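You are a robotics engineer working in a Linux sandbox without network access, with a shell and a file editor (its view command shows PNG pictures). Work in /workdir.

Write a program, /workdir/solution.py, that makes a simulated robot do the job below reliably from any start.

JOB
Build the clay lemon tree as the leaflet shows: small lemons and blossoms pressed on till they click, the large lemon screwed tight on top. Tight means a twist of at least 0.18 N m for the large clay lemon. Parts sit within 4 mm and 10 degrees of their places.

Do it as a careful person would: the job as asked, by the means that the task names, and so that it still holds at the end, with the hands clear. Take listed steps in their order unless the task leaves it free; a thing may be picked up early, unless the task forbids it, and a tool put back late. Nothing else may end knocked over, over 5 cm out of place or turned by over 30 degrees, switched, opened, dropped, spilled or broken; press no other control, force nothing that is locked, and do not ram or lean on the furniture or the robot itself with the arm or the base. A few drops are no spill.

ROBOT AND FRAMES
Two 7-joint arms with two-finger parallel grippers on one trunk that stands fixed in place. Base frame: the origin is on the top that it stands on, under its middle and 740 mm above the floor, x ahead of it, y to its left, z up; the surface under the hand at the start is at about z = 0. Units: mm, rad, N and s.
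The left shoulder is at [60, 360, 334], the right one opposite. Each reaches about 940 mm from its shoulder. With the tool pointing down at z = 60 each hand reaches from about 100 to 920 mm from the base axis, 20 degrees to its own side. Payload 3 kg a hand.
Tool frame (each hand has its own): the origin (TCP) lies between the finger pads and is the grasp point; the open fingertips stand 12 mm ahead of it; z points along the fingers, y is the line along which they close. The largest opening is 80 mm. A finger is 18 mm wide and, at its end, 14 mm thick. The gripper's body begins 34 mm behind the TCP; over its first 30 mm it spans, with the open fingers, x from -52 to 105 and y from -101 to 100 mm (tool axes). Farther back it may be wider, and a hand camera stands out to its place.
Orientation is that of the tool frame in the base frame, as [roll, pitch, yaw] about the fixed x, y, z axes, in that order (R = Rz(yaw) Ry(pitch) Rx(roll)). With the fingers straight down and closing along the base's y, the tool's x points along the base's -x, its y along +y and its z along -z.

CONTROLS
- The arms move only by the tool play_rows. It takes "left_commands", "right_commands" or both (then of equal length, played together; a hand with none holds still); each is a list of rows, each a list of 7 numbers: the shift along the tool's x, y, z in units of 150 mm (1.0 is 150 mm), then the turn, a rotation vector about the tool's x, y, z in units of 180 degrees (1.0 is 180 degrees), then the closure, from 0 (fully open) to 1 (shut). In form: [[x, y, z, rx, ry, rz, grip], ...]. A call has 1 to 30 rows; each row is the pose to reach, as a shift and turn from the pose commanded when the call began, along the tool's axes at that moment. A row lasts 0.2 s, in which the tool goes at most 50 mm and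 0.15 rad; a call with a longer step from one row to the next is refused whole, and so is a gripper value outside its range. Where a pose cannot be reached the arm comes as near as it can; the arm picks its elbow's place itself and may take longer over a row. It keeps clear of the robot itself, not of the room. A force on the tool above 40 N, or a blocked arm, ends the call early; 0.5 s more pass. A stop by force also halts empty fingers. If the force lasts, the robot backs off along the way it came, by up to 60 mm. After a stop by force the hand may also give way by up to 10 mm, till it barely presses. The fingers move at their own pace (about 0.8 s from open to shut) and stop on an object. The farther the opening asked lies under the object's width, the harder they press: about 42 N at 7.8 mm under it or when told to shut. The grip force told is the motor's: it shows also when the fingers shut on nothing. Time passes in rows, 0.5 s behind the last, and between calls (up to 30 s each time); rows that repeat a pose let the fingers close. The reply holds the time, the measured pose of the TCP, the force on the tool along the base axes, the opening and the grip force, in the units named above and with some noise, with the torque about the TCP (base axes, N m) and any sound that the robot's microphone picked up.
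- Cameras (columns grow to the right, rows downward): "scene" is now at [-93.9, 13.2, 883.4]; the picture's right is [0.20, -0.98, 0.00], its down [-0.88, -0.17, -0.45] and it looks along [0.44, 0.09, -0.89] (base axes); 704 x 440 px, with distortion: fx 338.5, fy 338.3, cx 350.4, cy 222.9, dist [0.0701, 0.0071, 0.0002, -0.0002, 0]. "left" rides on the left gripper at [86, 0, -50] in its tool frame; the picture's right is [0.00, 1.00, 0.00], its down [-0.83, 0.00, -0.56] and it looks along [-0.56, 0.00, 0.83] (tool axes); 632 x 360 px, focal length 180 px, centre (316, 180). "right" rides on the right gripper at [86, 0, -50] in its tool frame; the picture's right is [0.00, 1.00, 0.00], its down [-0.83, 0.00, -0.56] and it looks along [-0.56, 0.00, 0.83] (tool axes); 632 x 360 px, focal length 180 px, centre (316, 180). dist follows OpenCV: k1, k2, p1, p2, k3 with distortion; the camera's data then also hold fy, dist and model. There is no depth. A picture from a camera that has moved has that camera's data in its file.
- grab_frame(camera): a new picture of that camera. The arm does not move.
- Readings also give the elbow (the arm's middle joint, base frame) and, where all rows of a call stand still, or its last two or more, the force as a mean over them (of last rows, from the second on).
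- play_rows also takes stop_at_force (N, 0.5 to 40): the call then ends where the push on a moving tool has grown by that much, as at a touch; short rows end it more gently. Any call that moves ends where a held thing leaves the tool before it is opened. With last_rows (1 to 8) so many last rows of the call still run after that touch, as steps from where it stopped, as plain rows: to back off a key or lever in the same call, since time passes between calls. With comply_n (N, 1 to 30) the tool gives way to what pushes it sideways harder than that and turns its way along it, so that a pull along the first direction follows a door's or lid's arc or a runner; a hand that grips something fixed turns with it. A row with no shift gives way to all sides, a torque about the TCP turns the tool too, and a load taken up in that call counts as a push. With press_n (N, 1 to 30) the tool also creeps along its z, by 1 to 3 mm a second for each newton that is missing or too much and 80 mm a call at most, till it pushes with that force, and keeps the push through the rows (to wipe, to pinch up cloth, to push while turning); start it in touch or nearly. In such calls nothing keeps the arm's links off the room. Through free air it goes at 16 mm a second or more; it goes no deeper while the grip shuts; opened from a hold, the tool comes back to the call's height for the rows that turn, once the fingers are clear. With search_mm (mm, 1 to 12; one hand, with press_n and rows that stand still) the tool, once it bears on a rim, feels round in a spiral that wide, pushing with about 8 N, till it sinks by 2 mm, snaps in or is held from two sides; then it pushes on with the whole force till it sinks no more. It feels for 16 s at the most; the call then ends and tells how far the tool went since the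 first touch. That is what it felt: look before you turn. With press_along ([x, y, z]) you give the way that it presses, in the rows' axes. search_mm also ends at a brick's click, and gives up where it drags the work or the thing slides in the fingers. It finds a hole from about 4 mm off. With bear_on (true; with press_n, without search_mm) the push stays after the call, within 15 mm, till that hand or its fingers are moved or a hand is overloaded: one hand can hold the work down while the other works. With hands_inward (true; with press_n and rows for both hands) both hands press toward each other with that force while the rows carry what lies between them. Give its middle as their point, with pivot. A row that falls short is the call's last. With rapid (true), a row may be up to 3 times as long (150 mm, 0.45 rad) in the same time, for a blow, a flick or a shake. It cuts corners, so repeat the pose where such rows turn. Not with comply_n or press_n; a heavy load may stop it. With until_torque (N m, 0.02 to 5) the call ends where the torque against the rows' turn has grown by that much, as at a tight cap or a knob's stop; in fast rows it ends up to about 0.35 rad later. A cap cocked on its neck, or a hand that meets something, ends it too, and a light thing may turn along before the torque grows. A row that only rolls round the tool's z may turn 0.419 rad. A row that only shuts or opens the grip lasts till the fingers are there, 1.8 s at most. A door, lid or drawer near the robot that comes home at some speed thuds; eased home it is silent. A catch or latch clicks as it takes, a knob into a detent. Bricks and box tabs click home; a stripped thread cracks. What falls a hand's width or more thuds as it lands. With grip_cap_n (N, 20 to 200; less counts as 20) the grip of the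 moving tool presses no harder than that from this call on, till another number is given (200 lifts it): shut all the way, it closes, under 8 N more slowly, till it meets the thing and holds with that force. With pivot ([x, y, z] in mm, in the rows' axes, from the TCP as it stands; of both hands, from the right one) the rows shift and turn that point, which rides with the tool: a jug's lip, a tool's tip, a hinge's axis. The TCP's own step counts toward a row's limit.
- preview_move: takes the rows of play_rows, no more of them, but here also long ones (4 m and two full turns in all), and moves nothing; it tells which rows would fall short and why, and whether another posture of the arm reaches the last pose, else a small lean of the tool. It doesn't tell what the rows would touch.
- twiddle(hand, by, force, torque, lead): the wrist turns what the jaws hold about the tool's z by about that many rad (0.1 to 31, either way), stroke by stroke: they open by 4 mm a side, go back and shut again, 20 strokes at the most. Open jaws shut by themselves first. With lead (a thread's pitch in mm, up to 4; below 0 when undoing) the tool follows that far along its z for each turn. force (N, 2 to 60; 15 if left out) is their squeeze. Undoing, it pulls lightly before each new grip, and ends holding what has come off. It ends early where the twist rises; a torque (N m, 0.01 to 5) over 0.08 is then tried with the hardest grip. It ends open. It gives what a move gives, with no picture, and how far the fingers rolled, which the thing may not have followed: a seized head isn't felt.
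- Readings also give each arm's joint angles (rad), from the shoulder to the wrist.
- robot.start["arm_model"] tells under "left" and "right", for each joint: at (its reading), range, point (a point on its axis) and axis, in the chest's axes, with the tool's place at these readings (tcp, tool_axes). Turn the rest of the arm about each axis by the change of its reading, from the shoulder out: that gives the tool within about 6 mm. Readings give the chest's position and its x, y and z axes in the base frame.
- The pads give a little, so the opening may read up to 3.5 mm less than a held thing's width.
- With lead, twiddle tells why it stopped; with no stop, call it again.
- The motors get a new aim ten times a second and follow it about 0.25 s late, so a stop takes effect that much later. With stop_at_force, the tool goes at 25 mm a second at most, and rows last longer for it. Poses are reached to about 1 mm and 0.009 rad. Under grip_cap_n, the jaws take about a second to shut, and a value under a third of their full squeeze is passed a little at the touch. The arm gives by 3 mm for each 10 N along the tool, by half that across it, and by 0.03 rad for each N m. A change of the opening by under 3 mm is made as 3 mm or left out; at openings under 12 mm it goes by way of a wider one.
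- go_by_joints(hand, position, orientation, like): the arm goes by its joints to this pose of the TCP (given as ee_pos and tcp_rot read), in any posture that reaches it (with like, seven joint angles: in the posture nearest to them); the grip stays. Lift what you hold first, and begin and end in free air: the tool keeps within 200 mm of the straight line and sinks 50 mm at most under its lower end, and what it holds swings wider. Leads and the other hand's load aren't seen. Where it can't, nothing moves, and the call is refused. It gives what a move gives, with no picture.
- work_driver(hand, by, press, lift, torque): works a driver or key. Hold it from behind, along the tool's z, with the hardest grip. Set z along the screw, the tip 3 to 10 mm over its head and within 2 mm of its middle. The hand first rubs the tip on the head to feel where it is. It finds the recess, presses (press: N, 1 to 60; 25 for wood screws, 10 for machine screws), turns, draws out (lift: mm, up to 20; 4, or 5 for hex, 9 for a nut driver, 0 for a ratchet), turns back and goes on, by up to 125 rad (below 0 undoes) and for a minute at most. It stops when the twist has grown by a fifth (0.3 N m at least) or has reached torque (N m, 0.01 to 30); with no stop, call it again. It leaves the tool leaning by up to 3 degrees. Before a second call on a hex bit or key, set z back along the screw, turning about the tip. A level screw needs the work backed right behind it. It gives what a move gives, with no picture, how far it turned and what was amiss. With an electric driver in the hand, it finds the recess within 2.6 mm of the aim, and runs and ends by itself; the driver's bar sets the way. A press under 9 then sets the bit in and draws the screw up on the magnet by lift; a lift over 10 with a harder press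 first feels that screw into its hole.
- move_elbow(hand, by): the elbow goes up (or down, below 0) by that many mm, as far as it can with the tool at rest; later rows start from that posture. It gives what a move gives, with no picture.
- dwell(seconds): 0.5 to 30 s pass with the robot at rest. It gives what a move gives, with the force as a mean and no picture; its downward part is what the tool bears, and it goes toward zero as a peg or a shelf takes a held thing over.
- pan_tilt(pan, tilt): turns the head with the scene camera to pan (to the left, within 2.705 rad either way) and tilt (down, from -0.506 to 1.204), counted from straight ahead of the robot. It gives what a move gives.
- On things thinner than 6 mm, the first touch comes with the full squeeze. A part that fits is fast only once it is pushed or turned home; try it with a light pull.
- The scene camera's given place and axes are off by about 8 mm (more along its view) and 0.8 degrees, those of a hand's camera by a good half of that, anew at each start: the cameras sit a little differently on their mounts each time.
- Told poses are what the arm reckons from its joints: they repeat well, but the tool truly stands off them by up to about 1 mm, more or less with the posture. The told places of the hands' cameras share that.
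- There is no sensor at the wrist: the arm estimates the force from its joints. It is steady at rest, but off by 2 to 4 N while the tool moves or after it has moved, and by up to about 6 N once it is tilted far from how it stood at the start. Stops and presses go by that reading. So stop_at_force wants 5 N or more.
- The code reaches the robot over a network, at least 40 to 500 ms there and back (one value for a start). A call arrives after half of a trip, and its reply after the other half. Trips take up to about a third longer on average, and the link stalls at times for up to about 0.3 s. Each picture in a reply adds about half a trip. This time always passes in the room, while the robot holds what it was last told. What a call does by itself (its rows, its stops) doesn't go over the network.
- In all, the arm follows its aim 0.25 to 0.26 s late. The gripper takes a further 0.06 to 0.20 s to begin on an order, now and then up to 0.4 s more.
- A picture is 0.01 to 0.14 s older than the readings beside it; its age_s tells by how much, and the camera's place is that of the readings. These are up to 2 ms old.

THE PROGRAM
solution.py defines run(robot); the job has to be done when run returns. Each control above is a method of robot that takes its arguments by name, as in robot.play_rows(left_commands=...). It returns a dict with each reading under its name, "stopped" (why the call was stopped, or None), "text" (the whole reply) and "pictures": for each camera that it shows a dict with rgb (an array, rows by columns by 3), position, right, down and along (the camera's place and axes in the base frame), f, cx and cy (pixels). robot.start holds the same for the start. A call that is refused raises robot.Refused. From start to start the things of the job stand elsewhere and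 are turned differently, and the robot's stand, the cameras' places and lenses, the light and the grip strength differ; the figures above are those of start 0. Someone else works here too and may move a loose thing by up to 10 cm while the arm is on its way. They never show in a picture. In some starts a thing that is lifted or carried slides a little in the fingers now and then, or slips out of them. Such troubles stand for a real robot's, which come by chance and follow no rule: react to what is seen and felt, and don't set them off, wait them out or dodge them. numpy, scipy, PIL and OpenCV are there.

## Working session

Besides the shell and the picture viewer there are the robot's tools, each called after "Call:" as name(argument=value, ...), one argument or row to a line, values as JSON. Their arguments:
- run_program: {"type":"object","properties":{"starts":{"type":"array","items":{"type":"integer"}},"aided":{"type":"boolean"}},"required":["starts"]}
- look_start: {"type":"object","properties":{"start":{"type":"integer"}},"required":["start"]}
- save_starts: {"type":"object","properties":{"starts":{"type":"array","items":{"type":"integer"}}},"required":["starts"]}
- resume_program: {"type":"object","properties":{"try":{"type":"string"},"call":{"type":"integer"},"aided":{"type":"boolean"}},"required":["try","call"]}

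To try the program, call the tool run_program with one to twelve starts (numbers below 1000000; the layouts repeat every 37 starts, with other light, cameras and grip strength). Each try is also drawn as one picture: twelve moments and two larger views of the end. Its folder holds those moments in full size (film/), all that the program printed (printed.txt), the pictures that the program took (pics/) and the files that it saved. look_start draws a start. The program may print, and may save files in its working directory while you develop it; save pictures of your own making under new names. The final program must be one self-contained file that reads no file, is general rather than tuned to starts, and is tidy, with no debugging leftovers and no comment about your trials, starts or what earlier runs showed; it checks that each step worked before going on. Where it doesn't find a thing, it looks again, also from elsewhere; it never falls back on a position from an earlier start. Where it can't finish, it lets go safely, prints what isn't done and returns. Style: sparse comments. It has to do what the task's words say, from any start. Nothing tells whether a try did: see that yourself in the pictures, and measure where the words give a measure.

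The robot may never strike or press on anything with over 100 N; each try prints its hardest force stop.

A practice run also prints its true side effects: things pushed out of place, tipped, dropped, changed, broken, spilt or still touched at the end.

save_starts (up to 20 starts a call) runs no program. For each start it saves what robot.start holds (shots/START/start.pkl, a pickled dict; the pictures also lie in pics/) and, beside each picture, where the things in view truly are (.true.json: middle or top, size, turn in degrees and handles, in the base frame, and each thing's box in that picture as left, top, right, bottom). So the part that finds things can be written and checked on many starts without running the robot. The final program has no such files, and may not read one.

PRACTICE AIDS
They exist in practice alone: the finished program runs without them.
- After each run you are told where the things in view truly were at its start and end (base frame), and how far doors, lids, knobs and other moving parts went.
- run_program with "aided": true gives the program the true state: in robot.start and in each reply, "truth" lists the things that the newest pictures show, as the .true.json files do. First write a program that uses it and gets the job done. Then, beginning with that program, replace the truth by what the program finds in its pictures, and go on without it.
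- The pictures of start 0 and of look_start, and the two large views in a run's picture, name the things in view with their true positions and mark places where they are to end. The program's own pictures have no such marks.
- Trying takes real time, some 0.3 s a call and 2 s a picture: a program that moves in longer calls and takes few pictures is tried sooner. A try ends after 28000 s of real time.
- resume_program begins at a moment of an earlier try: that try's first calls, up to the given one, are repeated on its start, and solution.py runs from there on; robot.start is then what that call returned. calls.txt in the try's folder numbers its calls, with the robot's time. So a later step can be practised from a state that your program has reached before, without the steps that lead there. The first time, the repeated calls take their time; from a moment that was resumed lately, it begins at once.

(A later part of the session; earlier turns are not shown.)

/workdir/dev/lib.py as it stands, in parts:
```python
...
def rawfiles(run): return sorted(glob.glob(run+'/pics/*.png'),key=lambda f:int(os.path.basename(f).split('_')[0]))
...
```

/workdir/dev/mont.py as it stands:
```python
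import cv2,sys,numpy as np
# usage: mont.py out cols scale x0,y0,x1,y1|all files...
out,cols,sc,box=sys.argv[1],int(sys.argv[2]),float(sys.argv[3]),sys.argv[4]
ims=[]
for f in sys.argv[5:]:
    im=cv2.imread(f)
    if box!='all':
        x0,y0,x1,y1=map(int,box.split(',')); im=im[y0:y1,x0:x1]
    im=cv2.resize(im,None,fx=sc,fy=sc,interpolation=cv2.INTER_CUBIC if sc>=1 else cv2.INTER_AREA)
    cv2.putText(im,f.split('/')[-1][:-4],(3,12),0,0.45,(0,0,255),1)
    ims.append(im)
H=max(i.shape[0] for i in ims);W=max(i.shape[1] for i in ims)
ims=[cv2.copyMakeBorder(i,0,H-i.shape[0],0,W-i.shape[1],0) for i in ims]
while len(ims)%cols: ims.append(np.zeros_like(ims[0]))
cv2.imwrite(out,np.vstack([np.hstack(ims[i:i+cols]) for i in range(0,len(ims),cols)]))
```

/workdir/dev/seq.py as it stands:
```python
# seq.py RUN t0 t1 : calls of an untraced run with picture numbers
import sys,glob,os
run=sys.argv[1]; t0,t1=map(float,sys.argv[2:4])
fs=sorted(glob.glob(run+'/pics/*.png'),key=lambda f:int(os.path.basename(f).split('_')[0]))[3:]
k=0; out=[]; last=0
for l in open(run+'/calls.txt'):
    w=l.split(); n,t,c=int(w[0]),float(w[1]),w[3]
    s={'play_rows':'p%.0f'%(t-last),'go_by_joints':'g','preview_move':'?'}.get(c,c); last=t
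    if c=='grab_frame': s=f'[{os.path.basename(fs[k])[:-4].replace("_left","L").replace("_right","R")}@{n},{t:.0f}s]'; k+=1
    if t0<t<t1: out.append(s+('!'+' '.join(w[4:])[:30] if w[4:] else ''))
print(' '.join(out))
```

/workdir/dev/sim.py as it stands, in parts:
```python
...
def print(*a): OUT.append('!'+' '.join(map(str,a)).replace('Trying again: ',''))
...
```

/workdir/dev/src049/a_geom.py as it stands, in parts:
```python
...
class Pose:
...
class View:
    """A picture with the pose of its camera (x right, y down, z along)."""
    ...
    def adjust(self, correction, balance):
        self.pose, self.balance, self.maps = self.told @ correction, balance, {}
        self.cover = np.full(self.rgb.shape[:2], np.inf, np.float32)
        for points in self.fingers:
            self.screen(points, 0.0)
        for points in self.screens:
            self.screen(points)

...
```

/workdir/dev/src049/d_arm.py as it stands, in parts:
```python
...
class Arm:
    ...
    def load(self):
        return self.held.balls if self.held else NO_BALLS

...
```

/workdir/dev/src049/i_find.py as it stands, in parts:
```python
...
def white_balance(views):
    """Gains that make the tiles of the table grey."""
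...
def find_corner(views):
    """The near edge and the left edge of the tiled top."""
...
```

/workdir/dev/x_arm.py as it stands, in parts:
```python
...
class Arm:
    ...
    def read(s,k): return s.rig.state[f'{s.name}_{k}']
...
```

```bash
cd /workdir && python dev/mont.py /tmp/m659.png 2 1 all runs/049_start659/pics/000_scene.png runs/049_start659/pics/009_scene.png runs/049_start659/pics/0{15,19,24,29}_right.png; cat src/d_arm.py
```

```text
# ---------------------------------------------------------------- an arm

OPEN = 80.0
REST = np.array([0, -0.7, 0, 1.85, 0, 1.95, -0.4])
# Points just behind the hand that the robot also keeps clear of itself.
GUARD = balls(list(itertools.product([-58], (-17, 0, 17), (-45, -85))), 0)

# Searches for a way: the clearance, the spread and number of further random postures, and the paths to try.
SEARCHES = [(22, 0, 0, 40), (22, 0.4, 70, 100), (22, 0.8, 250, 240),
            (14, 0.2, 150, 190), (9, 0.4, 220, 240), (7, 0, 0, 200)]


def shortest_path(lengths, free, tries):
    """The shortest path from node 0 to node 1; its edges are checked only when they are needed."""
    checked = set()
    for _ in range(tries):
        before, path = dijkstra(lengths, indices=0, return_predecessors=True)[1], [1]
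        while path[0] > 0:
            path.insert(0, before[path[0]])
        if path[0] < 0:
            break
        for a, b in zip(path, path[1:]):
            if (a, b) not in checked and not free(a, b):
                lengths[a, b] = lengths[b, a] = 0
                break
            checked.add((a, b))
        else:
            return path


class Arm:
    def __init__(self, rig, name):
        self.rig, self.name = rig, name
        start = rig.robot.start
        self.chain = Chain(start['arm_model'][name], Pose(start['chest position'], np.array(start['chest axes']).T))
        self.shoulder = self.chain.points[0]
        self.side = np.sign(self.shoulder[1])
        self.closure = 1 - min(self.gap / OPEN, 1) if self.gap < 78 else 0.0
        self.correction, self.balance = Pose(), np.ones(3)
        self.mount = self.pose.inv() @ View(start['pictures'][name]).told
        self.held, self.width, self.heard = None, 0.0, ''
        self.failed, self.refused, self.trail = [], [], []
        self.column = self.column_balls()
        self.resting = self.body(REST)

    def reading(self, key):
        return self.rig.state[f'{self.name}_{key}']

    @property
    def pose(self):
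        return Pose(self.reading('ee_pos'), Rotation.from_euler('xyz', self.reading('tcp_rot')).as_matrix())

    @property
    def q(self):
        return np.array(self.reading('joint angles'))

    @property
    def gap(self):
        return self.reading('finger_gap')

    @property
    def other(self):
        return self.rig.arms[self.rig.arms[0] is self]

    @property
    def load(self):
        return self.held.balls if self.held else NO_BALLS

    @property
    def parked(self):
        return np.abs(self.q - REST).max() < 0.2

    def distrust(self, tool):
        """The cost of a tool pose for being like one that has failed."""
        likeness = [max(norm(tool.p - t.p) / 15, norm(turn_of(tool.R @ t.R.T)) / 0.35)
                    for t in self.failed if norm(tool.p - t.p) < 15]
        return sum(np.inf if k < 0.3 else 4.0 for k in likeness if k < 1)

    def look(self):
        self.still()
        view = View(self.rig.robot.grab_frame(camera=self.name)['pictures'][self.name])
        view.fingers = hand_screens(self.pose, self.gap)
        view.screens = [ball_corners(ball) for arm in self.rig.arms for ball in arm.links()]
        if self.rig.room.pot:
            view.screens.append(self.rig.room.pot.pose @ POT_BODY)
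        view.adjust(self.correction, self.balance)
        return view

    def aim(self, target, distance, yaw, lean):
        """The tool pose from which the camera sees the target in the middle of its picture."""
        R = tool_axes(yaw, lean)
        return Pose(target - R @ (self.mount.p + self.mount.axis * distance), R)

    # clearances

    def column_balls(self):
        """Balls that cover what the hand must keep off on the robot's own stand."""
        foot = self.shoulder * (X + Y)
        base = [chain_of_balls(foot + (x, 0, 10), foot + (x, 0, 135), radius, 21)
                for x, radius in ((0, 99), (-35, 96), (-70, 96))]
        return np.vstack([chain_of_balls(foot + Z * 130, self.shoulder, 60, 25), *base, balls(foot + Z * 35, 104),
                          chain_of_balls((15, 0, 20), (15, 0, 70), 55, 25),
                          chain_of_balls((-10, 0, 90), (-60, 0, 800), 42, 35),
                          balls((-90, 0, 880), 110),
                          *(chain_of_balls((x, 0, 40), (x - 50, 0, 760), 42, 120) for x in (-130, -250))])

    def links(self, q=None):
        points, axes = self.chain.forward(self.q if q is None else q)[2:]
        stand = chain_of_balls(self.shoulder * (X + Y) + Z * 20, self.shoulder, 62, 45)
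        return np.vstack([balls(link_points(points, axes, self.side)[0], LINK_RADII), stand])

    def body(self, q):
        p, R = self.chain.forward(q)[:2]
        hand = [(0, y, -75, 48) for y in (-70, 0, 70)] + [(0, y, -10, 30) for y in (-35, 35)] + [(92, 0, -67, 25)]
        hand += [(0, 0, z, 55) for z in (-130, -190, -250)]
        return np.vstack([self.links(q), place_balls(Pose(p[0], R[0]), np.array(hand))])

    def link_gaps(self, q, obstacles):
        """Least distance of the arm's links from the room, the obstacles and the robot itself."""
        links = link_points(*self.chain.forward(q)[2:], self.side)
        least = np.minimum((self.rig.room.distance(links) - LINK_RADII).min(1), ball_gaps(links, LINK_RADII, obstacles))
        least = np.minimum(least, ball_gaps(links, LINK_RADII, np.vstack([self.other.resting, self.other.column])) - 10)
        for posture in self.refused:
            least[np.abs(q - posture)[:, :6].max(1) < min(0.2, np.abs(self.q - posture)[:6].max() - 0.02)] = -np.inf
        return np.minimum(least, ball_gaps(links[:, FOREARM:], LINK_RADII[FOREARM:], self.column) - 5)

    def hand_gaps(self, p, R, gap, obstacles, load=NO_BALLS):
        """The zone that the robot guards around itself is known only roughly, so its rim counts as a tight fit."""
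        other_stand = chain_of_balls(self.other.shoulder * (X + Y) + Z * 200, self.other.shoulder, 88, 25)
        zone = np.vstack([self.column, self.other.column, self.other.resting + (0, 0, 0, 6), other_stand])
        outer = np.vstack([GUARD, load])
        own = np.minimum(box_gaps(p, R, gap, zone),
                         ball_gaps(p[:, None] + outer[:, :3] @ R.transpose(0, 2, 1), outer[:, 3], zone))
        return np.minimum(np.interp(own, (-100, -6, 0, 1000), (-93, 1, 2, 1002)),
                          self.rig.room.hand_gaps(p, R, gap, obstacles, load))

    def gaps(self, q, obstacles):
        p, R = self.chain.forward(q)[:2]
        return np.minimum(self.hand_gaps(p, R, self.gap, obstacles, self.load), self.link_gaps(q, obstacles))

    def postures(self, ways, obstacles):
        """For each way, a list of tool poses, the best posture at its first pose and that posture's cost."""
        p, R = np.array([[t.p for t in way] for way in ways]), np.array([[t.R for t in way] for way in ways])
        bearing = -self.side * np.arctan2(*(p[:, 0] - self.shoulder).T[1::-1])
        swivels = [(s, r) for s in (-1.5, -0.7, 0, 0.7, 1.5) for r in (-2.7, -0.8, 1.1)]
        seeds = np.array([[self.q] + [(b + s, -0.3, -s * 0.8, 2.3, 0, 1.1, r) for s, r in swivels] for b in bearing])
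        q = np.clip(seeds.reshape(-1, 7), self.chain.low + 0.1, self.chain.high - 0.1)
        cost, first = np.zeros(len(q)), None
        for k in range(p.shape[1]):
            before = q
            places, axes = np.repeat(p[:, k], seeds.shape[1], 0), np.repeat(R[:, k], seeds.shape[1], 0)
            q, reached = self.chain.inverse(places, axes, q, 12 if k else 40)
            first = first if k else q
            cost[~reached | (k > 0) & (np.abs(q - before).max(1) > 1.0)] = np.inf
            live = np.isfinite(cost)
            if not live.any():
                break
            room = self.link_gaps(q[live], obstacles)
            strain = 12 * np.maximum(0.4 - self.chain.slack(q[live]), 0) + 0.06 * np.maximum(50 - room, 0)
            strain += 6 * np.maximum(0.3 - np.abs(q[live, 5] - np.pi), 0)
            strain += 4 * np.maximum(0.9 - q[live, 3], 0) + 15 * np.maximum(q[live, 3] - 2.72, 0)
            cost[live] = np.where(room < 12, np.inf, np.maximum(cost[live], strain))
        cost += 0.15 * norm((first - self.q) * (1, 1, 1, 1, 1, 1, 0.5))
        cost += 0.3 * np.abs(first[:, 2]) + 0.2 * np.abs(first[:, 4])
        cost, first = cost.reshape(len(ways), -1), first.reshape(len(ways), -1, 7)
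        best = cost.argmin(1)
        return first[np.arange(len(ways)), best], cost.min(1)

    # moves

    def rows(self, target, step=45.0):
        now = self.pose
        shift, spin = now.R.T @ (target.p - now.p), turn_of(now.R.T @ target.R)
        count = int(max(1, np.ceil(norm(shift) / step), np.ceil(norm(spin) / 0.14)))
        return [[*(shift * k / count / 150).tolist(), *(spin * k / count / np.pi).tolist(), self.closure]
                for k in range(1, count + 1)]

    def call(self, control, **arguments):
        reply = self.rig.call(control, **arguments)
        self.heard += reply['text']
        return reply

    def play(self, rows, **options):
        return self.call('play_rows', **{self.name + '_commands': rows}, **options)

    def still(self, count=1, **options):
        return self.play([[0, 0, 0, 0, 0, 0, self.closure]] * count, **options)

    def line(self, target, step=45.0, within=2.5, **options):
        """Goes straight to the target; tells why it was stopped, if it was."""
        for _ in range(4):
            stopped = self.play(self.rows(target, step)[:30], **options)['stopped']
            if stopped or norm(self.pose.p - target.p) < within:
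                return stopped
        if norm(self.pose.p - target.p) > 2.5:
            raise Trouble(f'the {self.name} arm fell short')

    def rise(self, height, **options):
        """Goes up; near an arm's base, it slants away from that as much as it has to."""
        away = min(((self.pose.p - arm.shoulder) * (X + Y) for arm in self.rig.arms), key=norm)
        slants = (6, height / 2, height * 1.5) if norm(away) < 200 else (0,)
        *steep, last = [self.pose.moved(Z * height + unit(away) * slant) for slant in slants]
        return self.line(next(filter(self.can_follow, steep), last), 16, **options)

    def push(self, direction, force, rows, **options):
        return self.still(rows, press_n=force, press_along=(self.pose.R.T @ direction).tolist(), **options)

    def can_follow(self, target):
        rows = self.rows(target, max(10.0, norm(target.p - self.pose.p) / 29))
        return 'fall short' not in self.rig.robot.preview_move(**{self.name + '_commands': rows[:30]})['text']

    def set_gap(self, gap, **options):
        self.closure = float(np.clip(1 - gap / OPEN, 0, 1))
        return self.still(**options)

    def route(self, goal, obstacles):
        """Postures from here to the goal, joined by free straight lines of the joints."""
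        ends = np.array([self.q, goal])
        end_gaps = self.gaps(ends, obstacles)

        def clear(q):
            near_ends = (end_gaps + 1.8 * room * np.abs(q[:, None] - ends).max(2)).min(1) - 3
            return self.gaps(q, obstacles) > np.minimum(room, near_ends)

        def free(a, b):
            q = np.linspace(graph[a], graph[b], int(np.abs(graph[b] - graph[a]).max() * 440 / room) + 3)
            return clear(q[2::5]).all() and clear(q).all()

        def outreach(q):
            wrist = self.chain.forward(q)[2][:, 5] - self.shoulder
            return np.column_stack([wrist[:, 0], norm(wrist[:, :2])])

        def usable(q):
            return q[(self.chain.forward(q)[0][:, 2] < 620) & np.all(outreach(q) > least_outreach, 1)]

        least_outreach = np.minimum((-20, 140), outreach(ends).min(0) - 20)
        seeds = np.repeat([ends[0], ends.mean(0), goal], 4, 0)
        p, R = self.chain.forward(seeds)[:2]
        lifts = np.tile([35, 80, 140, 220], 3)[:, None]
        inward = unit(((330, self.side * 150, 0) - p) * (X + Y)) * (lifts - 35) * 0.3
        lifted = np.vstack([self.chain.inverse(p + Z * lifts + inward, R, seeds, 12)[0], REST])
        nodes = known = np.vstack([REST, usable(np.vstack([lifted, *self.trail[-12:]]))])
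        for room, spread, count, tries in SEARCHES:
            random = self.rig.random.normal(self.rig.random.choice(lifted, count), spread)
            random = np.clip(random, self.chain.low + 0.2, self.chain.high - 0.2)
            nodes = np.vstack([nodes, usable(random)]) if count else known
            graph = np.vstack([ends, nodes[clear(nodes)]])
            path = shortest_path(norm(graph[:, None] - graph) ** (1 + 0.5 * (room < 20)) + 0.4, free, tries)
            if path:
                self.trail.extend(graph[path[:-1]])
                return list(graph[path[1:]])
        raise NoWay(f'no free way for the {self.name} arm')

    def swing_to(self, q, target=None, splits=2):
        """Goes straight by the joints, in legs that give no cause for a detour, and tells whether it got there."""
        p, R = self.chain.forward(np.linspace(self.q, q, 13))[:2]
        if norm(p - np.linspace(p[0], p[-1], 13)).max() > 120 or p[:, 2].min() < min(p[0, 2], p[-1, 2]) - 30:
            return self.swing_to((self.q + q) / 2, None, splits) and self.swing_to(q, target, splits)
        target = target or Pose(p[-1], R[-1])
        try:
            reply = self.rig.call('go_by_joints', hand=self.name, position=target.p.tolist(), like=q.tolist(),
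                                  orientation=Rotation.from_matrix(target.R).as_euler('xyz').tolist())
        except NoWay:
            if splits:
                return self.swing_to((self.q + q) / 2, None, splits - 1) and self.swing_to(q, target, splits - 1)
            if np.abs(q - REST).max() > 0.4:
                self.refused.append(q)
            return False
        if reply['stopped']:
            raise Trouble(f'move stopped: {reply["stopped"]}')
        return norm(self.links() - self.links(q))[ELBOW:].max() < 25

    def go_round(self, q, target=None):
        way = self.route(q, self.rig.obstacles())
        return all(self.swing_to(via) for via in way[:-1]) and self.swing_to(q, target)

    def travel(self, target, q=None, then=None):
        """Parks the other arm and goes to the target by a free way, in a posture from which it can go on."""
        self.other.park()
        for attempt in range(3):
            if q is None or attempt:
                (q,), (cost,) = self.postures([[target, then or target]], self.rig.obstacles())
                if not np.isfinite(cost):
                    break
            if self.go_round(q, target):
                return
        raise NoWay(f'the {self.name} arm cannot reach {target.p.round()}')

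    def park(self):
        if not self.parked and not any(self.go_round(REST) for _ in range(4)):
            raise NoWay(f'the {self.name} arm cannot be parked')

    def approach(self, option):
        """Goes to the option's approach pose, if it can go on from there; a failed option is not chosen again."""
        self.failed.append(option.tool)
        with contextlib.suppress(NoWay):
            self.travel(option.above, option.q, option.tool)
            if not option.way.any() or self.can_follow(option.tool):
                self.failed.pop()
                return True
        return False
```

View /tmp/m659.png

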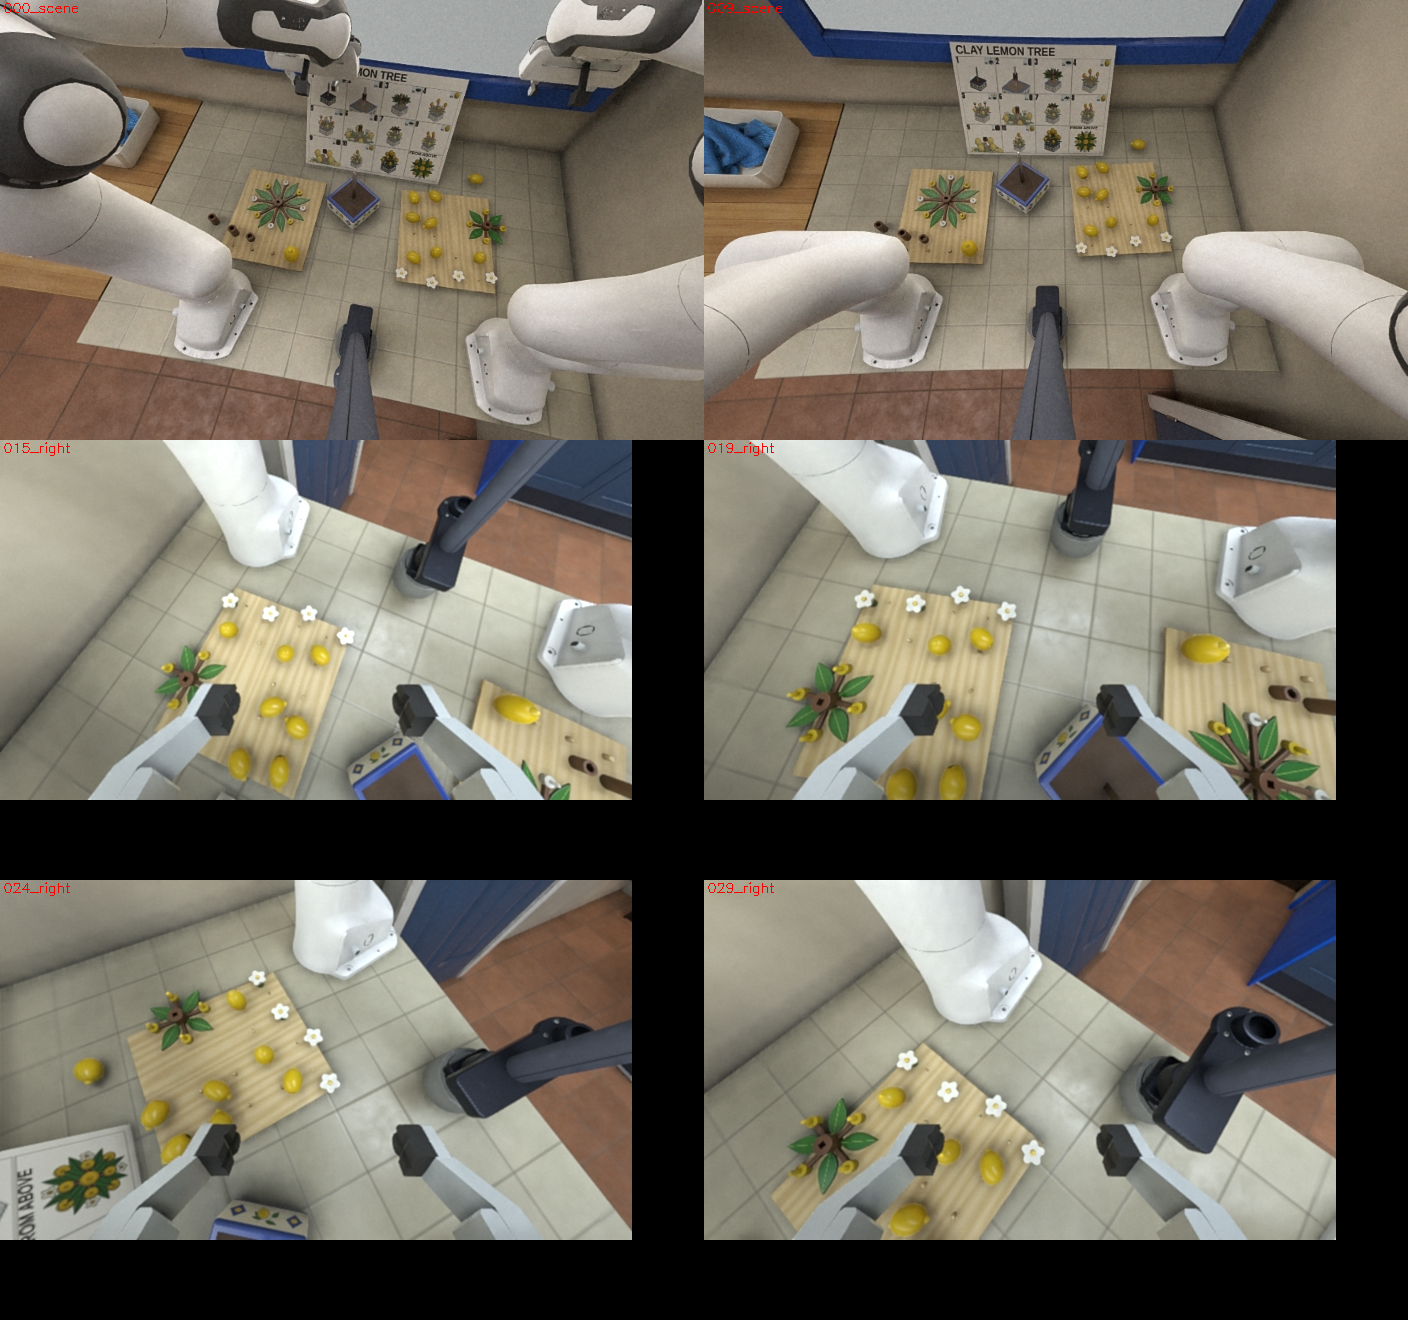

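```bash
cd /workdir && cat src/i_find.py && cat src/c_world.py
```

```text
# ---------------------------------------------------------------- finding things

CELL = 3.0
GRID = np.stack(np.meshgrid(np.arange(-180, 690, CELL), np.arange(-690, 690, CELL), [0.0], indexing='ij'), -1)[:, :, 0]


def white_balance(views):
    """Gains that make the tiles of the table grey."""
    spots = GRID[75:215:3, 90:370:3]
    rgb = np.vstack([sample(cv2.blur(v.smooth, (3, 3)), v.project(spots))[v.sees(spots)] for v in views]) + 1
    tints = np.log(rgb / rgb[:, 1:2])
    mode = np.array([np.percentile(tints[:, 0], 35), 0, np.percentile(tints[:, 2], 65)])
    for width in np.linspace(0.08, 0.03, 12):
        mode = np.average(tints, 0, np.exp(-0.5 * (norm(tints - mode) / width) ** 2) + 1e-12)
    return np.exp(-mode)


def disc(radius):
    return cv2.getStructuringElement(cv2.MORPH_ELLIPSE, (2 * radius + 1,) * 2)


def mosaic(views, colour, z, inset=False, votes=0.7):
    """What that share of the views agree on at the cells of the plane z: the colour, or the mm to its nearest edge."""
    points, layers = GRID + Z * z, []
    for view in views:
        pixels = view.project(points)
        if inset:
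            if (colour, inset) not in view.maps:
                mask = cv2.morphologyEx(np.uint8(colour_map(view, colour) > 0.4),
                                        cv2.MORPH_CLOSE, disc(3 if colour == 'pale' else 1))
                view.maps[colour, inset] = cv2.distanceTransform(np.uint8(ndimage.binary_fill_holes(mask)),
                                                                 cv2.DIST_L2, 5)
            layer = sample(view.maps[colour, inset], pixels) * view.depth(points) / view.f
        else:
            layer = sample(colour_map(view, colour), pixels)
        layers.append(np.where(view.sees(points, pixels), layer, np.inf))
    layers = np.sort(layers, 0)
    count = np.isfinite(layers).sum(0)
    rank = np.clip(count * (1 - votes), 0, len(views) - 1).astype(int)
    return np.float32(np.where(count >= min(2, len(views)), np.take_along_axis(layers, rank[None], 0)[0], 0))


def find_corner(views):
    """The near edge and the left edge of the tiled top."""
    tiles = mosaic(views, 'steel', 0.0) - 0.5
    x, y = GRID[:, 0, 0], GRID[0, :, 1]
    across = tiles[x < 100][:, (np.abs(y) > 90) & (np.abs(y) < 240)].mean(1)
    along = tiles[(x > 250) & (x < 550)][:, y > 330].mean(0)
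    return np.array([x[np.cumsum(across).argmin()], y[y > 330][np.cumsum(along).argmax()], 0.0])


def find_leaflet(views, room):
    """Where the two sides of the leaflet are along the wall, from the steps in brightness there."""
    y, z = np.meshgrid(GRID[0, :, 1], np.arange(15, 180, 8))
    points, steps = np.stack([room.corner[0] + 602 + 0.61 * z, y, z], -1), 0
    for view in views:
        light, seen = np.log(sample(view.smooth, view.project(points))[..., 2] + 5), view.sees(points)
        steps += (np.clip(light[:, 4:] - light[:, :-4], -0.2, 0.2) * (seen[:, 4:] & seen[:, :-4])).sum(0)
    steps, width = ndimage.gaussian_filter1d(steps, 2), round(LEAFLET_WIDTH / CELL)
    right = y[0, 2 + np.argmax(np.minimum(steps[:-width], -steps[width:]))]
    return right - 6, right + LEAFLET_WIDTH + 6


def best_match(views, shape, heights, yaws, allowed=True, votes=0.7):
    """The level pose at which the shape, seen from above, best matches the mosaics of these colours."""
    half = int(norm(shape.half[:2]) / CELL) + 3
    layers = {colour: mosaic(views, colour, z, votes=votes) * allowed for colour, z in heights.items()}
    best = -np.inf, None
    for yaw in yaws:
        canvas = np.full((2 * half + 1,) * 2, -1, np.int16)
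        for index, (_, points) in enumerate(shape.pieces):
            cv2.fillConvexPoly(canvas, cv2.convexHull(np.int32((spun(points, yaw)[:, 1::-1] / CELL + half) * 8)),
                               index, shift=3)
        colours = np.array([colour for colour, _ in shape.pieces] + [''])[canvas]
        score = 0
        for colour, layer in layers.items():
            wanted = np.uint8(colours == colour)
            kernel = 1.5 * wanted - 0.5 * cv2.dilate(wanted, disc(3))
            score = score + cv2.filter2D(np.float32(layer), -1, kernel, borderType=cv2.BORDER_CONSTANT)
        if score.max() > best[0]:
            best = score.max(), Pose(GRID[np.unravel_index(score.argmax(), score.shape)], turn(Z * yaw))
    return best[1]


def find_pot(views, others=()):
    pose = best_match(views, POT, {'blue': POT_TOP}, deg(np.arange(0, 90, 5)),
                      GRID[..., 0] > 100, 0.4 if len(others) > 1 else 0.7)
    return fit(Part(POT, pose), views, (8, 8, 0.5), 0.002, 0.2, (6, 4, 2, 1.5), others)


def find_boards(views, room):
    found = []
    for shape, side in zip(BOARDS, (1, -1)):
        allowed = (side * (GRID[..., 1] - room.corner[1] + 600) > 0) & (room.wall_distance(GRID + Z * BOARD_TOP) > 0)
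        pose = best_match(views, shape, {'wood': BOARD_TOP}, deg(np.arange(-32, 33, 2)), allowed)
        found.append(fit(Part(shape, pose), views, (6, 6, 0.2), 0.001, 0.05, (6, 4, 3)))
    return found


def rest_pose(shape, spot, tilt, bearing, share=0.5):
    """The part with that share of its height over the spot and its lowest point at the spot's height."""
    R = turn(Z * bearing) @ turn(Y * deg(tilt))
    return Pose(spot - R[:, 2] * shape.height * share * (X + Y) - Z * (shape.points @ R[2]).min(), R)


def nearby(part, others):
    return [other for other in others
            if norm(other.centre - part.centre) < 40 + part.shape.half.max() + other.shape.half.max()]


def end_vote(part, view):
    """How well the view bears out which end of a lemon has the nub and which the hole; below zero it speaks against."""
    shape, vote = part.shape, 0.0
    if shape not in LEMONS or not view.sees(part.pose @ (Z * [[0], [shape.waist], [shape.height]])).all():
        return vote
    core = part.pose @ lathe([(8, shape.waist + k) for k in (-10, 0, 10)])
    skin = np.median(sample(view.smooth, view.project(core)[None])[..., 1])
    for sign, pose in ((1, part.pose), (-1, part.flipped.pose)):
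        nub, hole = (pose @ lathe(rings, sides=12)
                     for rings in ([(1.2, shape.height - 2)], [(1.5, 0), (3, 0), (4.5, 0.5), (6, 1)]))
        facing = unit(part.centre - view.pose.p) @ pose.axis
        hole = hole[unit(hole - part.centre) @ unit(view.pose.p - part.centre) > min(0.5, facing - 0.1)]
        dark = ramp(np.percentile(sample(view.smooth, view.project(hole)[None])[..., 1], 10) / skin, 0.75, 0.5)
        yellow = sample(colour_map(view, 'yellow'), view.project(nub)[None]).mean()
        vote += sign * (ramp(abs(facing), 0.6, 0.35) * (yellow - 0.5) + ramp(facing, 0.33, 0.6) * (2 * dark - 1))
    return vote


def hole_astray(part, view):
    """Whether a lemon shows a dark hole anywhere but at its mouth."""
    shape = part.shape
    skin = part.pose @ oval(shape.width / 2, shape.waist, shape.waist, 6, 2 * shape.waist, 30)
    skin = skin[view.sees(skin) & ((unit(skin - part.centre) * unit(view.pose.p - skin)).sum(1) > 0.3)]
    if shape not in LEMONS or not len(skin):
        return False
    light, radius = cv2.blur(view.smooth[..., 1] + 4, (3, 3)), round(6.5 * view.f / max(view.depth(skin).min(), 50))
    ring = cv2.circle(np.zeros((2 * radius + 1,) * 2, np.uint8), (radius, radius), radius, 1)
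    return sample(light / cv2.erode(light, ring), view.project(skin)[None]).min() < 0.65


def end_support(part, views):
    return sum(part.lies * end_vote(part, view) - 2 * hole_astray(part, view) for view in views)


def identify(shape, spot, views, others=(), guesses=(), share=0.47):
    """The best fit among the ways in which the shape may rest on that spot."""
    guesses = list(guesses)
    for tilt in shape.tilts:
        if tilt % 180:
            bearings = np.arange(4 if tilt == 90 else 8) * np.pi / 4
        else:
            bearings = deg([0, 24, 48] if shape is BLOSSOM else [0])
        guesses += [rest_pose(shape, spot, tilt, bearing, share) for bearing in bearings]
    views = sorted((v for v in views if v.sees(spot + Z * 15)), key=lambda v: norm(v.pose.p - spot))[:7]
    others = nearby(Part(shape, guesses[0]), others)
    rough = sorted((fit(Part(shape, pose), views[:4], (6, 6, 2), 0.25, 0.5, (7, 4), others) for pose in guesses),
                   key=lambda p: -p.score)
    best = max((fit(part, views, (4, 4, 1.5), 0.2, 0.5, (3, 2, 1.5), others) for part in rough[:4]),
               key=lambda p: p.score)
    if end_support(best, views) < 0:
        flipped = fit(best.flipped, views, (3, 3, 1.5), 0.2, 0.5, (4, 3, 2, 1.5), others)
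        return max(best, flipped, key=lambda p: end_support(p, views))
    return best


def refit(part, views, others):
    """The best fit about the place where the part is believed to be."""
    if part.shape.pegs:
        return fit(part, views, 3, 0.1, 0.1, (5, 3, 2, 1.5), nearby(part, others))
    spot = part.pose @ (Z * part.shape.height / 2) * (X + Y) + Z * (part.pose @ part.shape.points)[:, 2].min()
    return identify(part.shape, spot, views, others, [part.pose])


def settle(part, views, room, others):
    """The part resting flat on the table or a board, if it looks much the same that way."""
    shape, axis = part.shape, part.pose.axis
    tilt = deg(min(shape.tilts, key=lambda t: abs(deg(t) - part.tilt)))
    R = swing(axis, unit(axis * (X + Y)) * np.sin(tilt) + Z * np.cos(tilt)) @ part.pose.R
    lowest = (shape.points @ R[2]).min()
    pose = Pose((part.centre - R[:, 2] * shape.waist) * (X + Y) + Z * (room.floor(part.centre) - lowest), R)
    for sink in (0.15, 1.5):
        flat = fit(Part(shape, pose), views, (3, 3, sink),
                   (0.2 if 0 < tilt < 3 else 0.002, 0.002), 0.2, (3, 2, 1.5), others)
        if flat.score > part.score - 0.06 and angle(flat.pose.axis, axis) < 0.25:
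            return flat
    points = part.pose @ shape.points
    return replace(part, pose=part.pose.moved(Z * max(room.floor(points).min() - points[:, 2].min(), 0)))


SURE = 0.45
# Colour, its heights, share of the views that show it, least radius, shapes, and where on them it lies.
SIGNS = [('yellow', (16, 24, 31), 0.7, 7.0, LEMONS, 0.45), ('brown', (10, 20), 0.7, 4.0, TRUNKS, 0.5),
         ('pale', (12, 20, 29), 0.45, 4.0, (BLOSSOM,), 0.9), ('green', (8, 16), 0.3, 3.2, (BLOSSOM,), 0.25)]


def overlap(a, b):
    return ball_gaps(a.balls[None, :, :3], a.balls[:, 3], b.balls)[0] < -7


def sightings(views, shapes, allowed, floor, taken, count):
    """Fits of the shapes in the allowed cells where their colours show; floor tells the cells' heights."""
    found = []
    for colour, heights, votes, least, kinds, share in SIGNS:
        kinds = [shape for shape in kinds if shape in shapes]
        if kinds:
            strength = np.max([mosaic(views, colour, floor.min() + z, True, votes) for z in heights], 0)
            strength = cv2.GaussianBlur(strength, (0, 0), 0.7)
            peaks = allowed & (strength > least) & (strength < 4 * least) & (strength == cv2.dilate(strength, disc(4)))
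            spots = (GRID + Z * floor[..., None])[peaks][np.argsort(-strength[peaks])]
            spots = [spot for spot in spots if np.all(norm(taken[:, :2] - spot[:2]) - taken[:, 3] > 5)]
            found += [identify(shape, spot, views, share=share) for spot in spots[:count] for shape in kinds]
    return found


def lacking(parts):
    return [shape for shape, count in KIT.items() for _ in range(count - sum(part.shape is shape for part in parts))]


def find_parts(views, room, tree, known, last_seen):
    """The known loose parts and those that the views show where they were last seen or on the table."""
    found = [part for part in known if part.score > SURE]

    def take(candidates):
        for part in sorted(candidates, key=lambda p: -p.score):
            apart = not any(overlap(part, other) for other in found + tree)
            if part.shape in lacking(found + tree) and part.score > 0.26 and apart:
                found.append(part)

    x, y = GRID[..., 0], np.abs(GRID[..., 1]) - 360
    free = (room.distance(GRID + Z * 20) > 4) & (np.hypot(x - 60, y) > 72) & ((x > 92) | (np.abs(y) > 95))
    free &= (np.hypot(x - 10, y + 360) > 55) & (x > room.corner[0] + 12)
    for shape in (BIG_BRANCH, SMALL_BRANCH):
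        if shape in lacking(found + tree):
            pose = best_match(views, shape, {'green': 10, 'yellow': 18}, deg(np.arange(0, 90, 5)), free)
            take([fit(Part(shape, pose.moved(Z * room.floor(pose.p))), views, (6, 6, 5), 0.1, 0.2, (7, 5, 3, 2, 1.5))])
    taken, wanted = np.vstack([NO_BALLS] + [part.balls for part in found]), lacking(found + tree)
    again = [fit(part, views, 1.5, 0.05, 0.1, (3, 2, 1.5)) for part in last_seen if part.shape in wanted]
    take(known + again + sightings(views, wanted, free, room.floor(GRID), taken, len(wanted) + 10))
    return found


def find_stray(shape, views, pot, tree):
    """The best fit of the shape among all the spots of the pot and the tree on which it may have come to rest."""
    parts, radius, step = tree + [pot], 0.35 * shape.width, round(shape.width / 2 / CELL)
    cover, spots = np.vstack([part.balls for part in parts]), GRID[::step, ::step].reshape(-1, 3)
    spots = spots[norm(spots - pot.pose.p) < BIG_BRANCH.half[0]]
    rise = (cover[:, 3] + radius) ** 2 - norm(spots[:, None, :2] - cover[:, :2]) ** 2
    tops = np.where(rise > 0, cover[:, 2] + np.sqrt(np.abs(rise)) - radius, POT_TOP).max(1)
    rough = sorted((identify(shape, spot, views, parts) for spot in spots + Z * tops[:, None]), key=lambda p: -p.score)
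    return max((refit(part, views, parts) for part in rough[:8]), key=lambda p: p.score)

# ---------------------------------------------------------------- room and clearances

BOARD_TOP, POT_HALF, POT_TOP, ROD_TOP = 9.0, 55.0, 60.0, 200.0
LEAFLET_WIDTH = 436.0
CORNERS = np.array(list(itertools.product((-1, 1), repeat=3)))
NO_BALLS = np.zeros((0, 4))


def balls(points, radius):
    points = np.reshape(points, (-1, 3))
    return np.column_stack([points, np.broadcast_to(radius, len(points))])


def chain_of_balls(a, b, radius, spacing=None):
    count = int(np.ceil(norm(np.subtract(b, a)) / (spacing or radius))) + 1
    return balls(np.linspace(a, b, count), radius)


def place_balls(pose, local):
    return balls(pose @ local[:, :3], local[:, 3])


def ball_corners(ball):
    return ball[:3] + ball[3] * unit([c for c in itertools.product((-1, 0, 1), repeat=3) if any(c)])


def box_distance(points, half):
    d = [np.abs(points[..., k]) - np.asarray(half)[..., k] for k in range(3)]
    return np.sqrt(sum(np.maximum(c, 0) ** 2 for c in d)) + np.minimum(np.maximum(np.maximum(d[0], d[1]), d[2]), 0)


def hand_boxes(gap):
    """Middles, half sizes and roundings of boxes that cover a hand, in its tool frame."""
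    palm = [(-20, 20, -101, 101, -52, -34, 2), (-26, 26, -101, 101, -77, -48, 2), (-32, 32, -101, 101, -104, -72, 6),
            (-53, -26, -17, 17, -85, -47, 4), (-11, 11, -gap / 2, gap / 2, -36, -28, 1)]
    camera = [(75, 113, -15, 15, -87, -47, 12), (28, 58, -6, 6, -104, -78, 5), (52, 84, -6, 6, -92, -64, 5)]
    wrist = [(-30, 30, -92, 92, -148, -100, 15), (-50, 50, -50, 50, -305, -92, 40)]
    boxes = palm + camera + wrist
    for inner, outer, back, front, wide in ((0, 14.5, -9, 12, 9), (4, 21, -18, -7, 10), (8, 28, -36, -16, 11)):
        boxes += [(-wide, wide, gap / 2 + inner, gap / 2 + outer, back, front, 1),
                  (-wide, wide, -gap / 2 - outer, -gap / 2 - inner, back, front, 1)]
    boxes = np.array(boxes, float)
    low, high, rounding = boxes[:, 0:6:2], boxes[:, 1:6:2], boxes[:, 6]
    return (low + high) / 2, (high - low) / 2 - rounding[:, None], rounding


def box_gaps(p, R, gap, obstacles):
    """Least distance between the hand at each pose and the balls."""
    middles, halves, rounding = map(np.float32, hand_boxes(gap))
    least = np.full(len(p), 1e3)
    obstacles = obstacles[norm(obstacles[:, :3] - p.mean(0)) - obstacles[:, 3] < norm(p - p.mean(0)).max() + 340]
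    local = np.float32((obstacles[None, :, :3] - p[:, None]) @ R)
    near = box_distance(local - (30, 0, -140), (90, 105, 165)) - obstacles[:, 3] < 30
    poses, which = np.nonzero(near)
    d = box_distance(local[poses, which][:, None] - middles, halves) - rounding
    np.minimum.at(least, poses, d.min(1) - obstacles[which, 3])
    return least


class Room:
    """What stands still: the tiled top with its near left corner, the walls, the leaflet, the boards and the pot."""

    def __init__(self):
        self.corner = np.array([-150.0, 650.0, 0.0])
        self.leaflet = (-600.0, 600.0)
        self.boards = []
        self.pot = None

    def floor(self, points):
        """Height of the table or of a board under these points."""
        z = np.zeros(np.shape(points)[:-1])
        for board in self.boards:
            z[np.all(np.abs(board.pose.inv() @ points)[..., :2] < board.shape.half[:2], -1)] = BOARD_TOP
        return z

    def wall_distance(self, points):
        x, y, z = np.moveaxis(points - self.corner, -1, 0)
        window = np.hypot(np.maximum(757 - x, 0), np.maximum(195 - z, 0))
        leaflet = np.maximum.reduce([(588 - x) * 0.86 + z * 0.51, z - 270, self.leaflet[0] - points[..., 1],
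                                     points[..., 1] - self.leaflet[1]]) - 3
        counter = np.maximum(-40 - y, z - 150)
        shelf = np.maximum.reduce([-80 - y, 500 - x, 330 - z])
        door = np.hypot(np.maximum(x + 90, 0), np.maximum(y + 1065, 0))
        return np.minimum.reduce([778 - x, y + 1182, window, leaflet, counter, shelf, door])

    def distance(self, points):
        d = np.minimum(self.wall_distance(points), points[..., 2])
        for board in self.boards:
            d = np.minimum(d, box_distance(board.pose.inv() @ points, board.shape.half))
        if self.pot:
            d = np.minimum(d, box_distance(self.pot.pose.inv() @ points, (POT_HALF, POT_HALF, POT_TOP)))
        return d

    def edges(self):
        """Balls along the rod, the pegs and the edges that could reach between the corners of the hand."""
        leaflet = [chain_of_balls(self.corner * X + (590, y, 0), self.corner * X + (750, y, 262), 12)
                   for y in self.leaflet]
        return np.vstack(leaflet + [part.balls for part in self.boards + [self.pot] if part])

    def hand_gaps(self, p, R, gap, obstacles, load=NO_BALLS):
        """Least distance of the hand, and of its load, from the room and the obstacles at each pose."""
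        if len(p) > 100:
            return np.concatenate([self.hand_gaps(p[k:k + 100], R[k:k + 100], gap, obstacles, load)
                                   for k in range(0, len(p), 100)])
        middles, halves, rounding = hand_boxes(gap)
        corners = balls(middles[:, None] + CORNERS * halves[:, None], np.repeat(rounding, 8))
        corners = np.vstack([corners, load])
        points = corners[:, :3] @ R.transpose(0, 2, 1) + p[:, None]
        least = np.minimum((self.distance(points) - corners[:, 3]).min(1), box_gaps(p, R, gap, obstacles))
        if len(load):
            least = np.minimum(least, ball_gaps(points[:, -len(load):], load[:, 3], obstacles))
        return least


def ball_gaps(points, radii, obstacles):
    """Least distance between each set of balls and the obstacles."""
    low, high = points.min((0, 1)) - radii.max() - 40, points.max((0, 1)) + radii.max() + 40
    obstacles = obstacles[np.all((obstacles[:, :3] + obstacles[:, 3:] > low)
                                 & (obstacles[:, :3] - obstacles[:, 3:] < high), 1)]
    if not len(obstacles):
        return np.full(len(points), 1e3)
    squares = (points ** 2).sum(-1)[..., None] + (obstacles[:, :3] ** 2).sum(-1) - 2 * points @ obstacles[:, :3].T
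    return (np.sqrt(np.maximum(squares, 0)) - radii[:, None] - obstacles[:, 3]).min((1, 2))


LINK_RADII = np.array([58] * 4 + [64] * 3 + [58] * 3 + [60, 58] + [42, 38] + [56, 54])
ELBOW, FOREARM = 7, 12


def link_points(points, axes, side):
    """Middles of balls that cover the shoulder, the upper arm, the elbow, the forearm and the wrist."""
    shoulder, bend, elbow, wrist = points[:, 1], points[:, 2], points[:, 3], points[:, 5]
    upper = [shoulder + axes[:, 1] * k for k in (-72, -30, 30, 72)]
    upper += [shoulder + (bend - shoulder) * k for k in (0.35, 0.6, 0.85)]
    root = wrist - axes[:, 4] * np.einsum('ni,ni->n', wrist - elbow, axes[:, 4])[:, None]
    fore = [root + (wrist - root) * k - axes[:, 5] * side * out
            for k, out in ((0.2, 0), (0.42, 8), (0.62, 50), (0.8, 82), (1, 0), (1, 76))]
    return np.stack(upper + [elbow + axes[:, 3] * k for k in (-54, 0, 54)] + fore, 1)
```

```bash
cd /workdir && cat > dev/t_corner.py <<'E'
exec(open('/workdir/dev/lib.py').read())
runs=sorted(glob.glob('/workdir/runs/0[2-9]*'))
for run in runs:
    fs=[f for f in rawfiles(run) if 'scene' in f and '000_' not in os.path.basename(f)]
    if not fs: continue
    f=fs[0]; d=json.load(open(f[:-4]+'.json')); d['rgb']=cv2.imread(f)[...,::-1]; v=View(d)
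    v.adjust(Pose(), white_balance([v]))
    n=int(run.split('start')[1])
    print(os.path.basename(run), n%37, find_corner([v]).round(), v.told.p.round(), flush=True)
E
python dev/t_corner.py | sort -k2,2n | awk '{print}' | head -150
```

```text
036_start0 0 [-99. 639.   0.] [-96.   0. 880.]
044_start148 0 [-96. 654.   0.] [-96.  -0. 880.]
042_start75 1 [-93. 666.   0.] [-96.   0. 880.]
043_start75 1 [-93. 666.   0.] [-96.   0. 881.]
049_start630 1 [-114.  666.    0.] [-96.   0. 880.]
040_start39 2 [-111.  636.    0.] [-96.   0. 880.]
049_start631 2 [-90. 633.   0.] [-96.  -0. 880.]
044_start188 3 [-108.  639.    0.] [-96.  -0. 880.]
049_start632 3 [-123.  627.    0.] [-96.  -0. 880.]
036_start41 4 [-102.  678.    0.] [-96.  -0. 880.]
037_start41 4 [-102.  678.    0.] [-96.  -0. 880.]
037_start78 4 [-108.  660.    0.] [-96.   0. 880.]
038_start41 4 [-102.  678.    0.] [-96.  -0. 880.]
038_start78 4 [-108.  660.    0.] [-96.  -0. 880.]
039_start41 4 [-102.  681.    0.] [-96.   0. 881.]
040_start115 4 [-105.  639.    0.] [-96.  -0. 880.]
049_start633 4 [-114.  651.    0.] [-96.   0. 881.]
042_start42 5 [-105.  654.    0.] [-96.  -0. 880.]
049_start634 5 [-111.  669.    0.] [-96.   0. 880.]
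044_start228 6 [-96. 636.   0.] [-96.  -0. 880.]
036_start7 7 [-108.  639.    0.] [-96.  -0. 881.]
044_start266 7 [-117.  654.    0.] [-96.  -0. 880.]
044_start304 8 [-105.  651.    0.] [-96.  -0. 881.]
049_start637 8 [-105.  657.    0.] [-96.   0. 880.]
044_start342 9 [-102.  642.    0.] [-96.   0. 881.]
040_start84 10 [-126.  639.    0.] [-96.   0. 881.]
041_start121 10 [-165.  660.    0.] [-96.   0. 881.]
049_start639 10 [-159.  642.    0.] [-96.   0. 880.]
044_start381 11 [-108.  654.    0.] [-96.   0. 880.]
040_start49 12 [-105.  636.    0.] [-96.   0. 880.]
041_start86 12 [-123.  648.    0.] [-96.  -0. 880.]
049_start641 12 [-99. 657.   0.] [-96.  -0. 881.]
042_start50 13 [-54. 531.   0.] [-95.  -0. 878.]
049_start642 13 [-63. 555.   0.] [-96.  -0. 881.]
037_start51 14 [-117.  642.    0.] [-96.   0. 880.]
038_start51 14 [-117.  642.    0.] [-96.   0. 880.]
038_start88 14 [-108.  654.    0.] [-96.  -0. 880.]
040_start88 14 [-108.  654.    0.] [-96.  -0. 880.]
041_start89 15 [-96. 660.   0.] [-96.   0. 880.]
044_start423 16 [-102.  657.    0.] [-96.  -0. 880.]
041_start54 17 [-99. 624.   0.] [-96.   0. 881.]
041_start55 18 [ -3. 645.   0.] [-96.  -0. 880.]
040_start56 19 [-63. 507.   0.] [-96.  -0. 880.]
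044_start464 20 [-78. 495.   0.] [-96.  -0. 880.]
042_start58 21 [-102.  669.    0.] [-96.   0. 880.]
049_start651 22 [-120.  639.    0.] [-96.  -0. 880.]
036_start23 23 [-108.  666.    0.] [-96.   0. 880.]
042_start60 23 [-102.  624.    0.] [-96.   0. 880.]
042_start61 24 [-105.  648.    0.] [-96.  -0. 880.]
036_start25 25 [-66. 573.   0.] [-96.  -0. 880.]
044_start506 25 [-75. 537.   0.] [-96.  -0. 880.]
036_start26 26 [-54. 549.   0.] [-96.   0. 880.]
042_start63 26 [-66. 543.   0.] [-96.   0. 880.]
043_start63 26 [-66. 543.   0.] [-96.   0. 880.]
044_start544 26 [-57. 534.   0.] [-96.  -0. 880.]
036_start27 27 [-102.  654.    0.] [-96.   0. 880.]
042_start64 27 [-123.  648.    0.] [-96.  -0. 880.]
036_start28 28 [-138.  648.    0.] [-96.   0. 881.]
040_start65 28 [-168.  642.    0.] [-96.  -0. 881.]
041_start102 28 [-162.  663.    0.] [-96.   0. 880.]
042_start139 28 [-144.  642.    0.] [-96.   0. 881.]
037_start29 29 [-96. 654.   0.] [-96.   0. 880.]
038_start29 29 [-96. 654.   0.] [-96.   0. 880.]
038_start66 29 [-105.  672.    0.] [-96.  -0. 881.]
039_start29 29 [-96. 654.   0.] [-96.   0. 880.]
040_start103 29 [-108.  651.    0.] [-96.   0. 880.]
041_start140 29 [-108.  660.    0.] [-96.  -0. 880.]
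037_start30 30 [-99. 648.   0.] [-96.  -0. 881.]
049_start659 30 [-90. 687.   0.] [-96.  -0. 881.]
037_start68 31 [-108.  663.    0.] [-96.  -0. 880.]
040_start105 31 [-99. 642.   0.] [-96.   0. 880.]
036_start32 32 [-105.  660.    0.] [-96.  -0. 880.]
040_start69 32 [-117.  642.    0.] [-96.   0. 880.]
036_start33 33 [-105.  651.    0.] [-96.  -0. 881.]
049_start662 33 [-96. 663.   0.] [-96.   0. 880.]
037_start34 34 [-66. 501.   0.] [-96.   0. 881.]
044_start589 34 [-51. 513.   0.] [-96.  -0. 881.]
037_start35 35 [-99. 675.   0.] [-96.   0. 880.]
041_start72 35 [-108.  642.    0.] [-96.   0. 881.]
037_start36 36 [-114.  651.    0.] [-96.  -0. 880.]
042_start73 36 [-99. 654.   0.] [-96.   0. 881.]
```

```bash
cd /workdir && python dev/seq.py runs/049_start662 100 700
```

```text
p15 g p1 [074L@59,110s] g p1 [078L@62,115s] g p1 [081L@65,119s] g g p1 [086L@69,126s] g p1 [090L@72,129s] g p1 [093L@75,135s] p1 g g g p1 [101R@81,144s] g p1 [104R@84,148s] g p1 [107R@87,151s] g p1 [111R@90,156s] g p1 [114R@93,162s] p5 g p1 [119R@97,170s] g p1 [122R@100,174s] g p1 [126R@103,178s] p1 g g g p1 [133L@109,187s] g g p1 [137L@113,194s] g g g p1 [143L@118,204s] g g p1 [148L@122,214s] g p1 [151L@125,219s] g g g p1 [157R@130,234s] g g p1 [162R@134,242s] p5 g g ? p1 [169R@140,255s] p3 p2 p3 g g ? p1 [178R@148,268s] p2 p3 p5 p2 p2 p1 [186R@155,284s] p11 g g p1 [192R@160,300s] g p1 [195R@163,306s] p4 g g ? p1 [202R@169,316s] p3 p2 p3 g g g ? p1 [212R@178,331s] p4 p2 p2 p3 g g p1 [220R@186,347s] g p1 [224R@189,353s] p2 g ? p1 [229R@194,358s] p3 p1 p3 g g ? p1 [238R@202,371s] p2 p3 p2 p2 p1 [244R@208,381s] p3 g g g g p1 [252L@215,395s] g p1 [255L@218,401s] g p1 [258L@221,406s] g p1 [262L@224,414s] p3 g ? p1 [267L@229,420s] p3 p1 p3 g ? p1 [274L@236,431s] g g ? p1 [280L@241,444s] p4 p1 p1 p2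 g p1 [287L@248,460s] g p1 [291L@251,463s] g g p1 [295L@255,472s] g g g g g g g g p1 [306L@265,491s] p1 g g g p1 [312R@271,500s] g p1 [315R@274,503s] g p1 [318R@277,508s] g p1 [321R@280,515s] g g p1 [326R@284,521s] p15 g p1 [330R@288,541s] g p1 [334R@291,545s] g p1 [337R@294,550s] g p1 [340R@297,555s] g g g g g p1 [347R@304,568s] p2 g g g p1 [354L@310,578s] g g p1 [358L@314,586s] g p1 [361L@317,591s] g g p1 [365L@321,598s] g p1 [368L@324,602s] g g p1 [373L@328,613s] g p1 [376L@331,618s] g p1 [379L@334,626s] g p1 [382L@337,636s] p2 g g g g ? p1 [391R@345,651s] p2 g p1 [395R@349,658s] g p1 [398R@352,661s] g p1 [401R@355,666s] g p1 [404R@358,673s] g g p1 [409R@362,679s] p1 g g p1 [414L@367,687s] g p1 [417L@370,690s] g g p1 [421L@374,700s]
```

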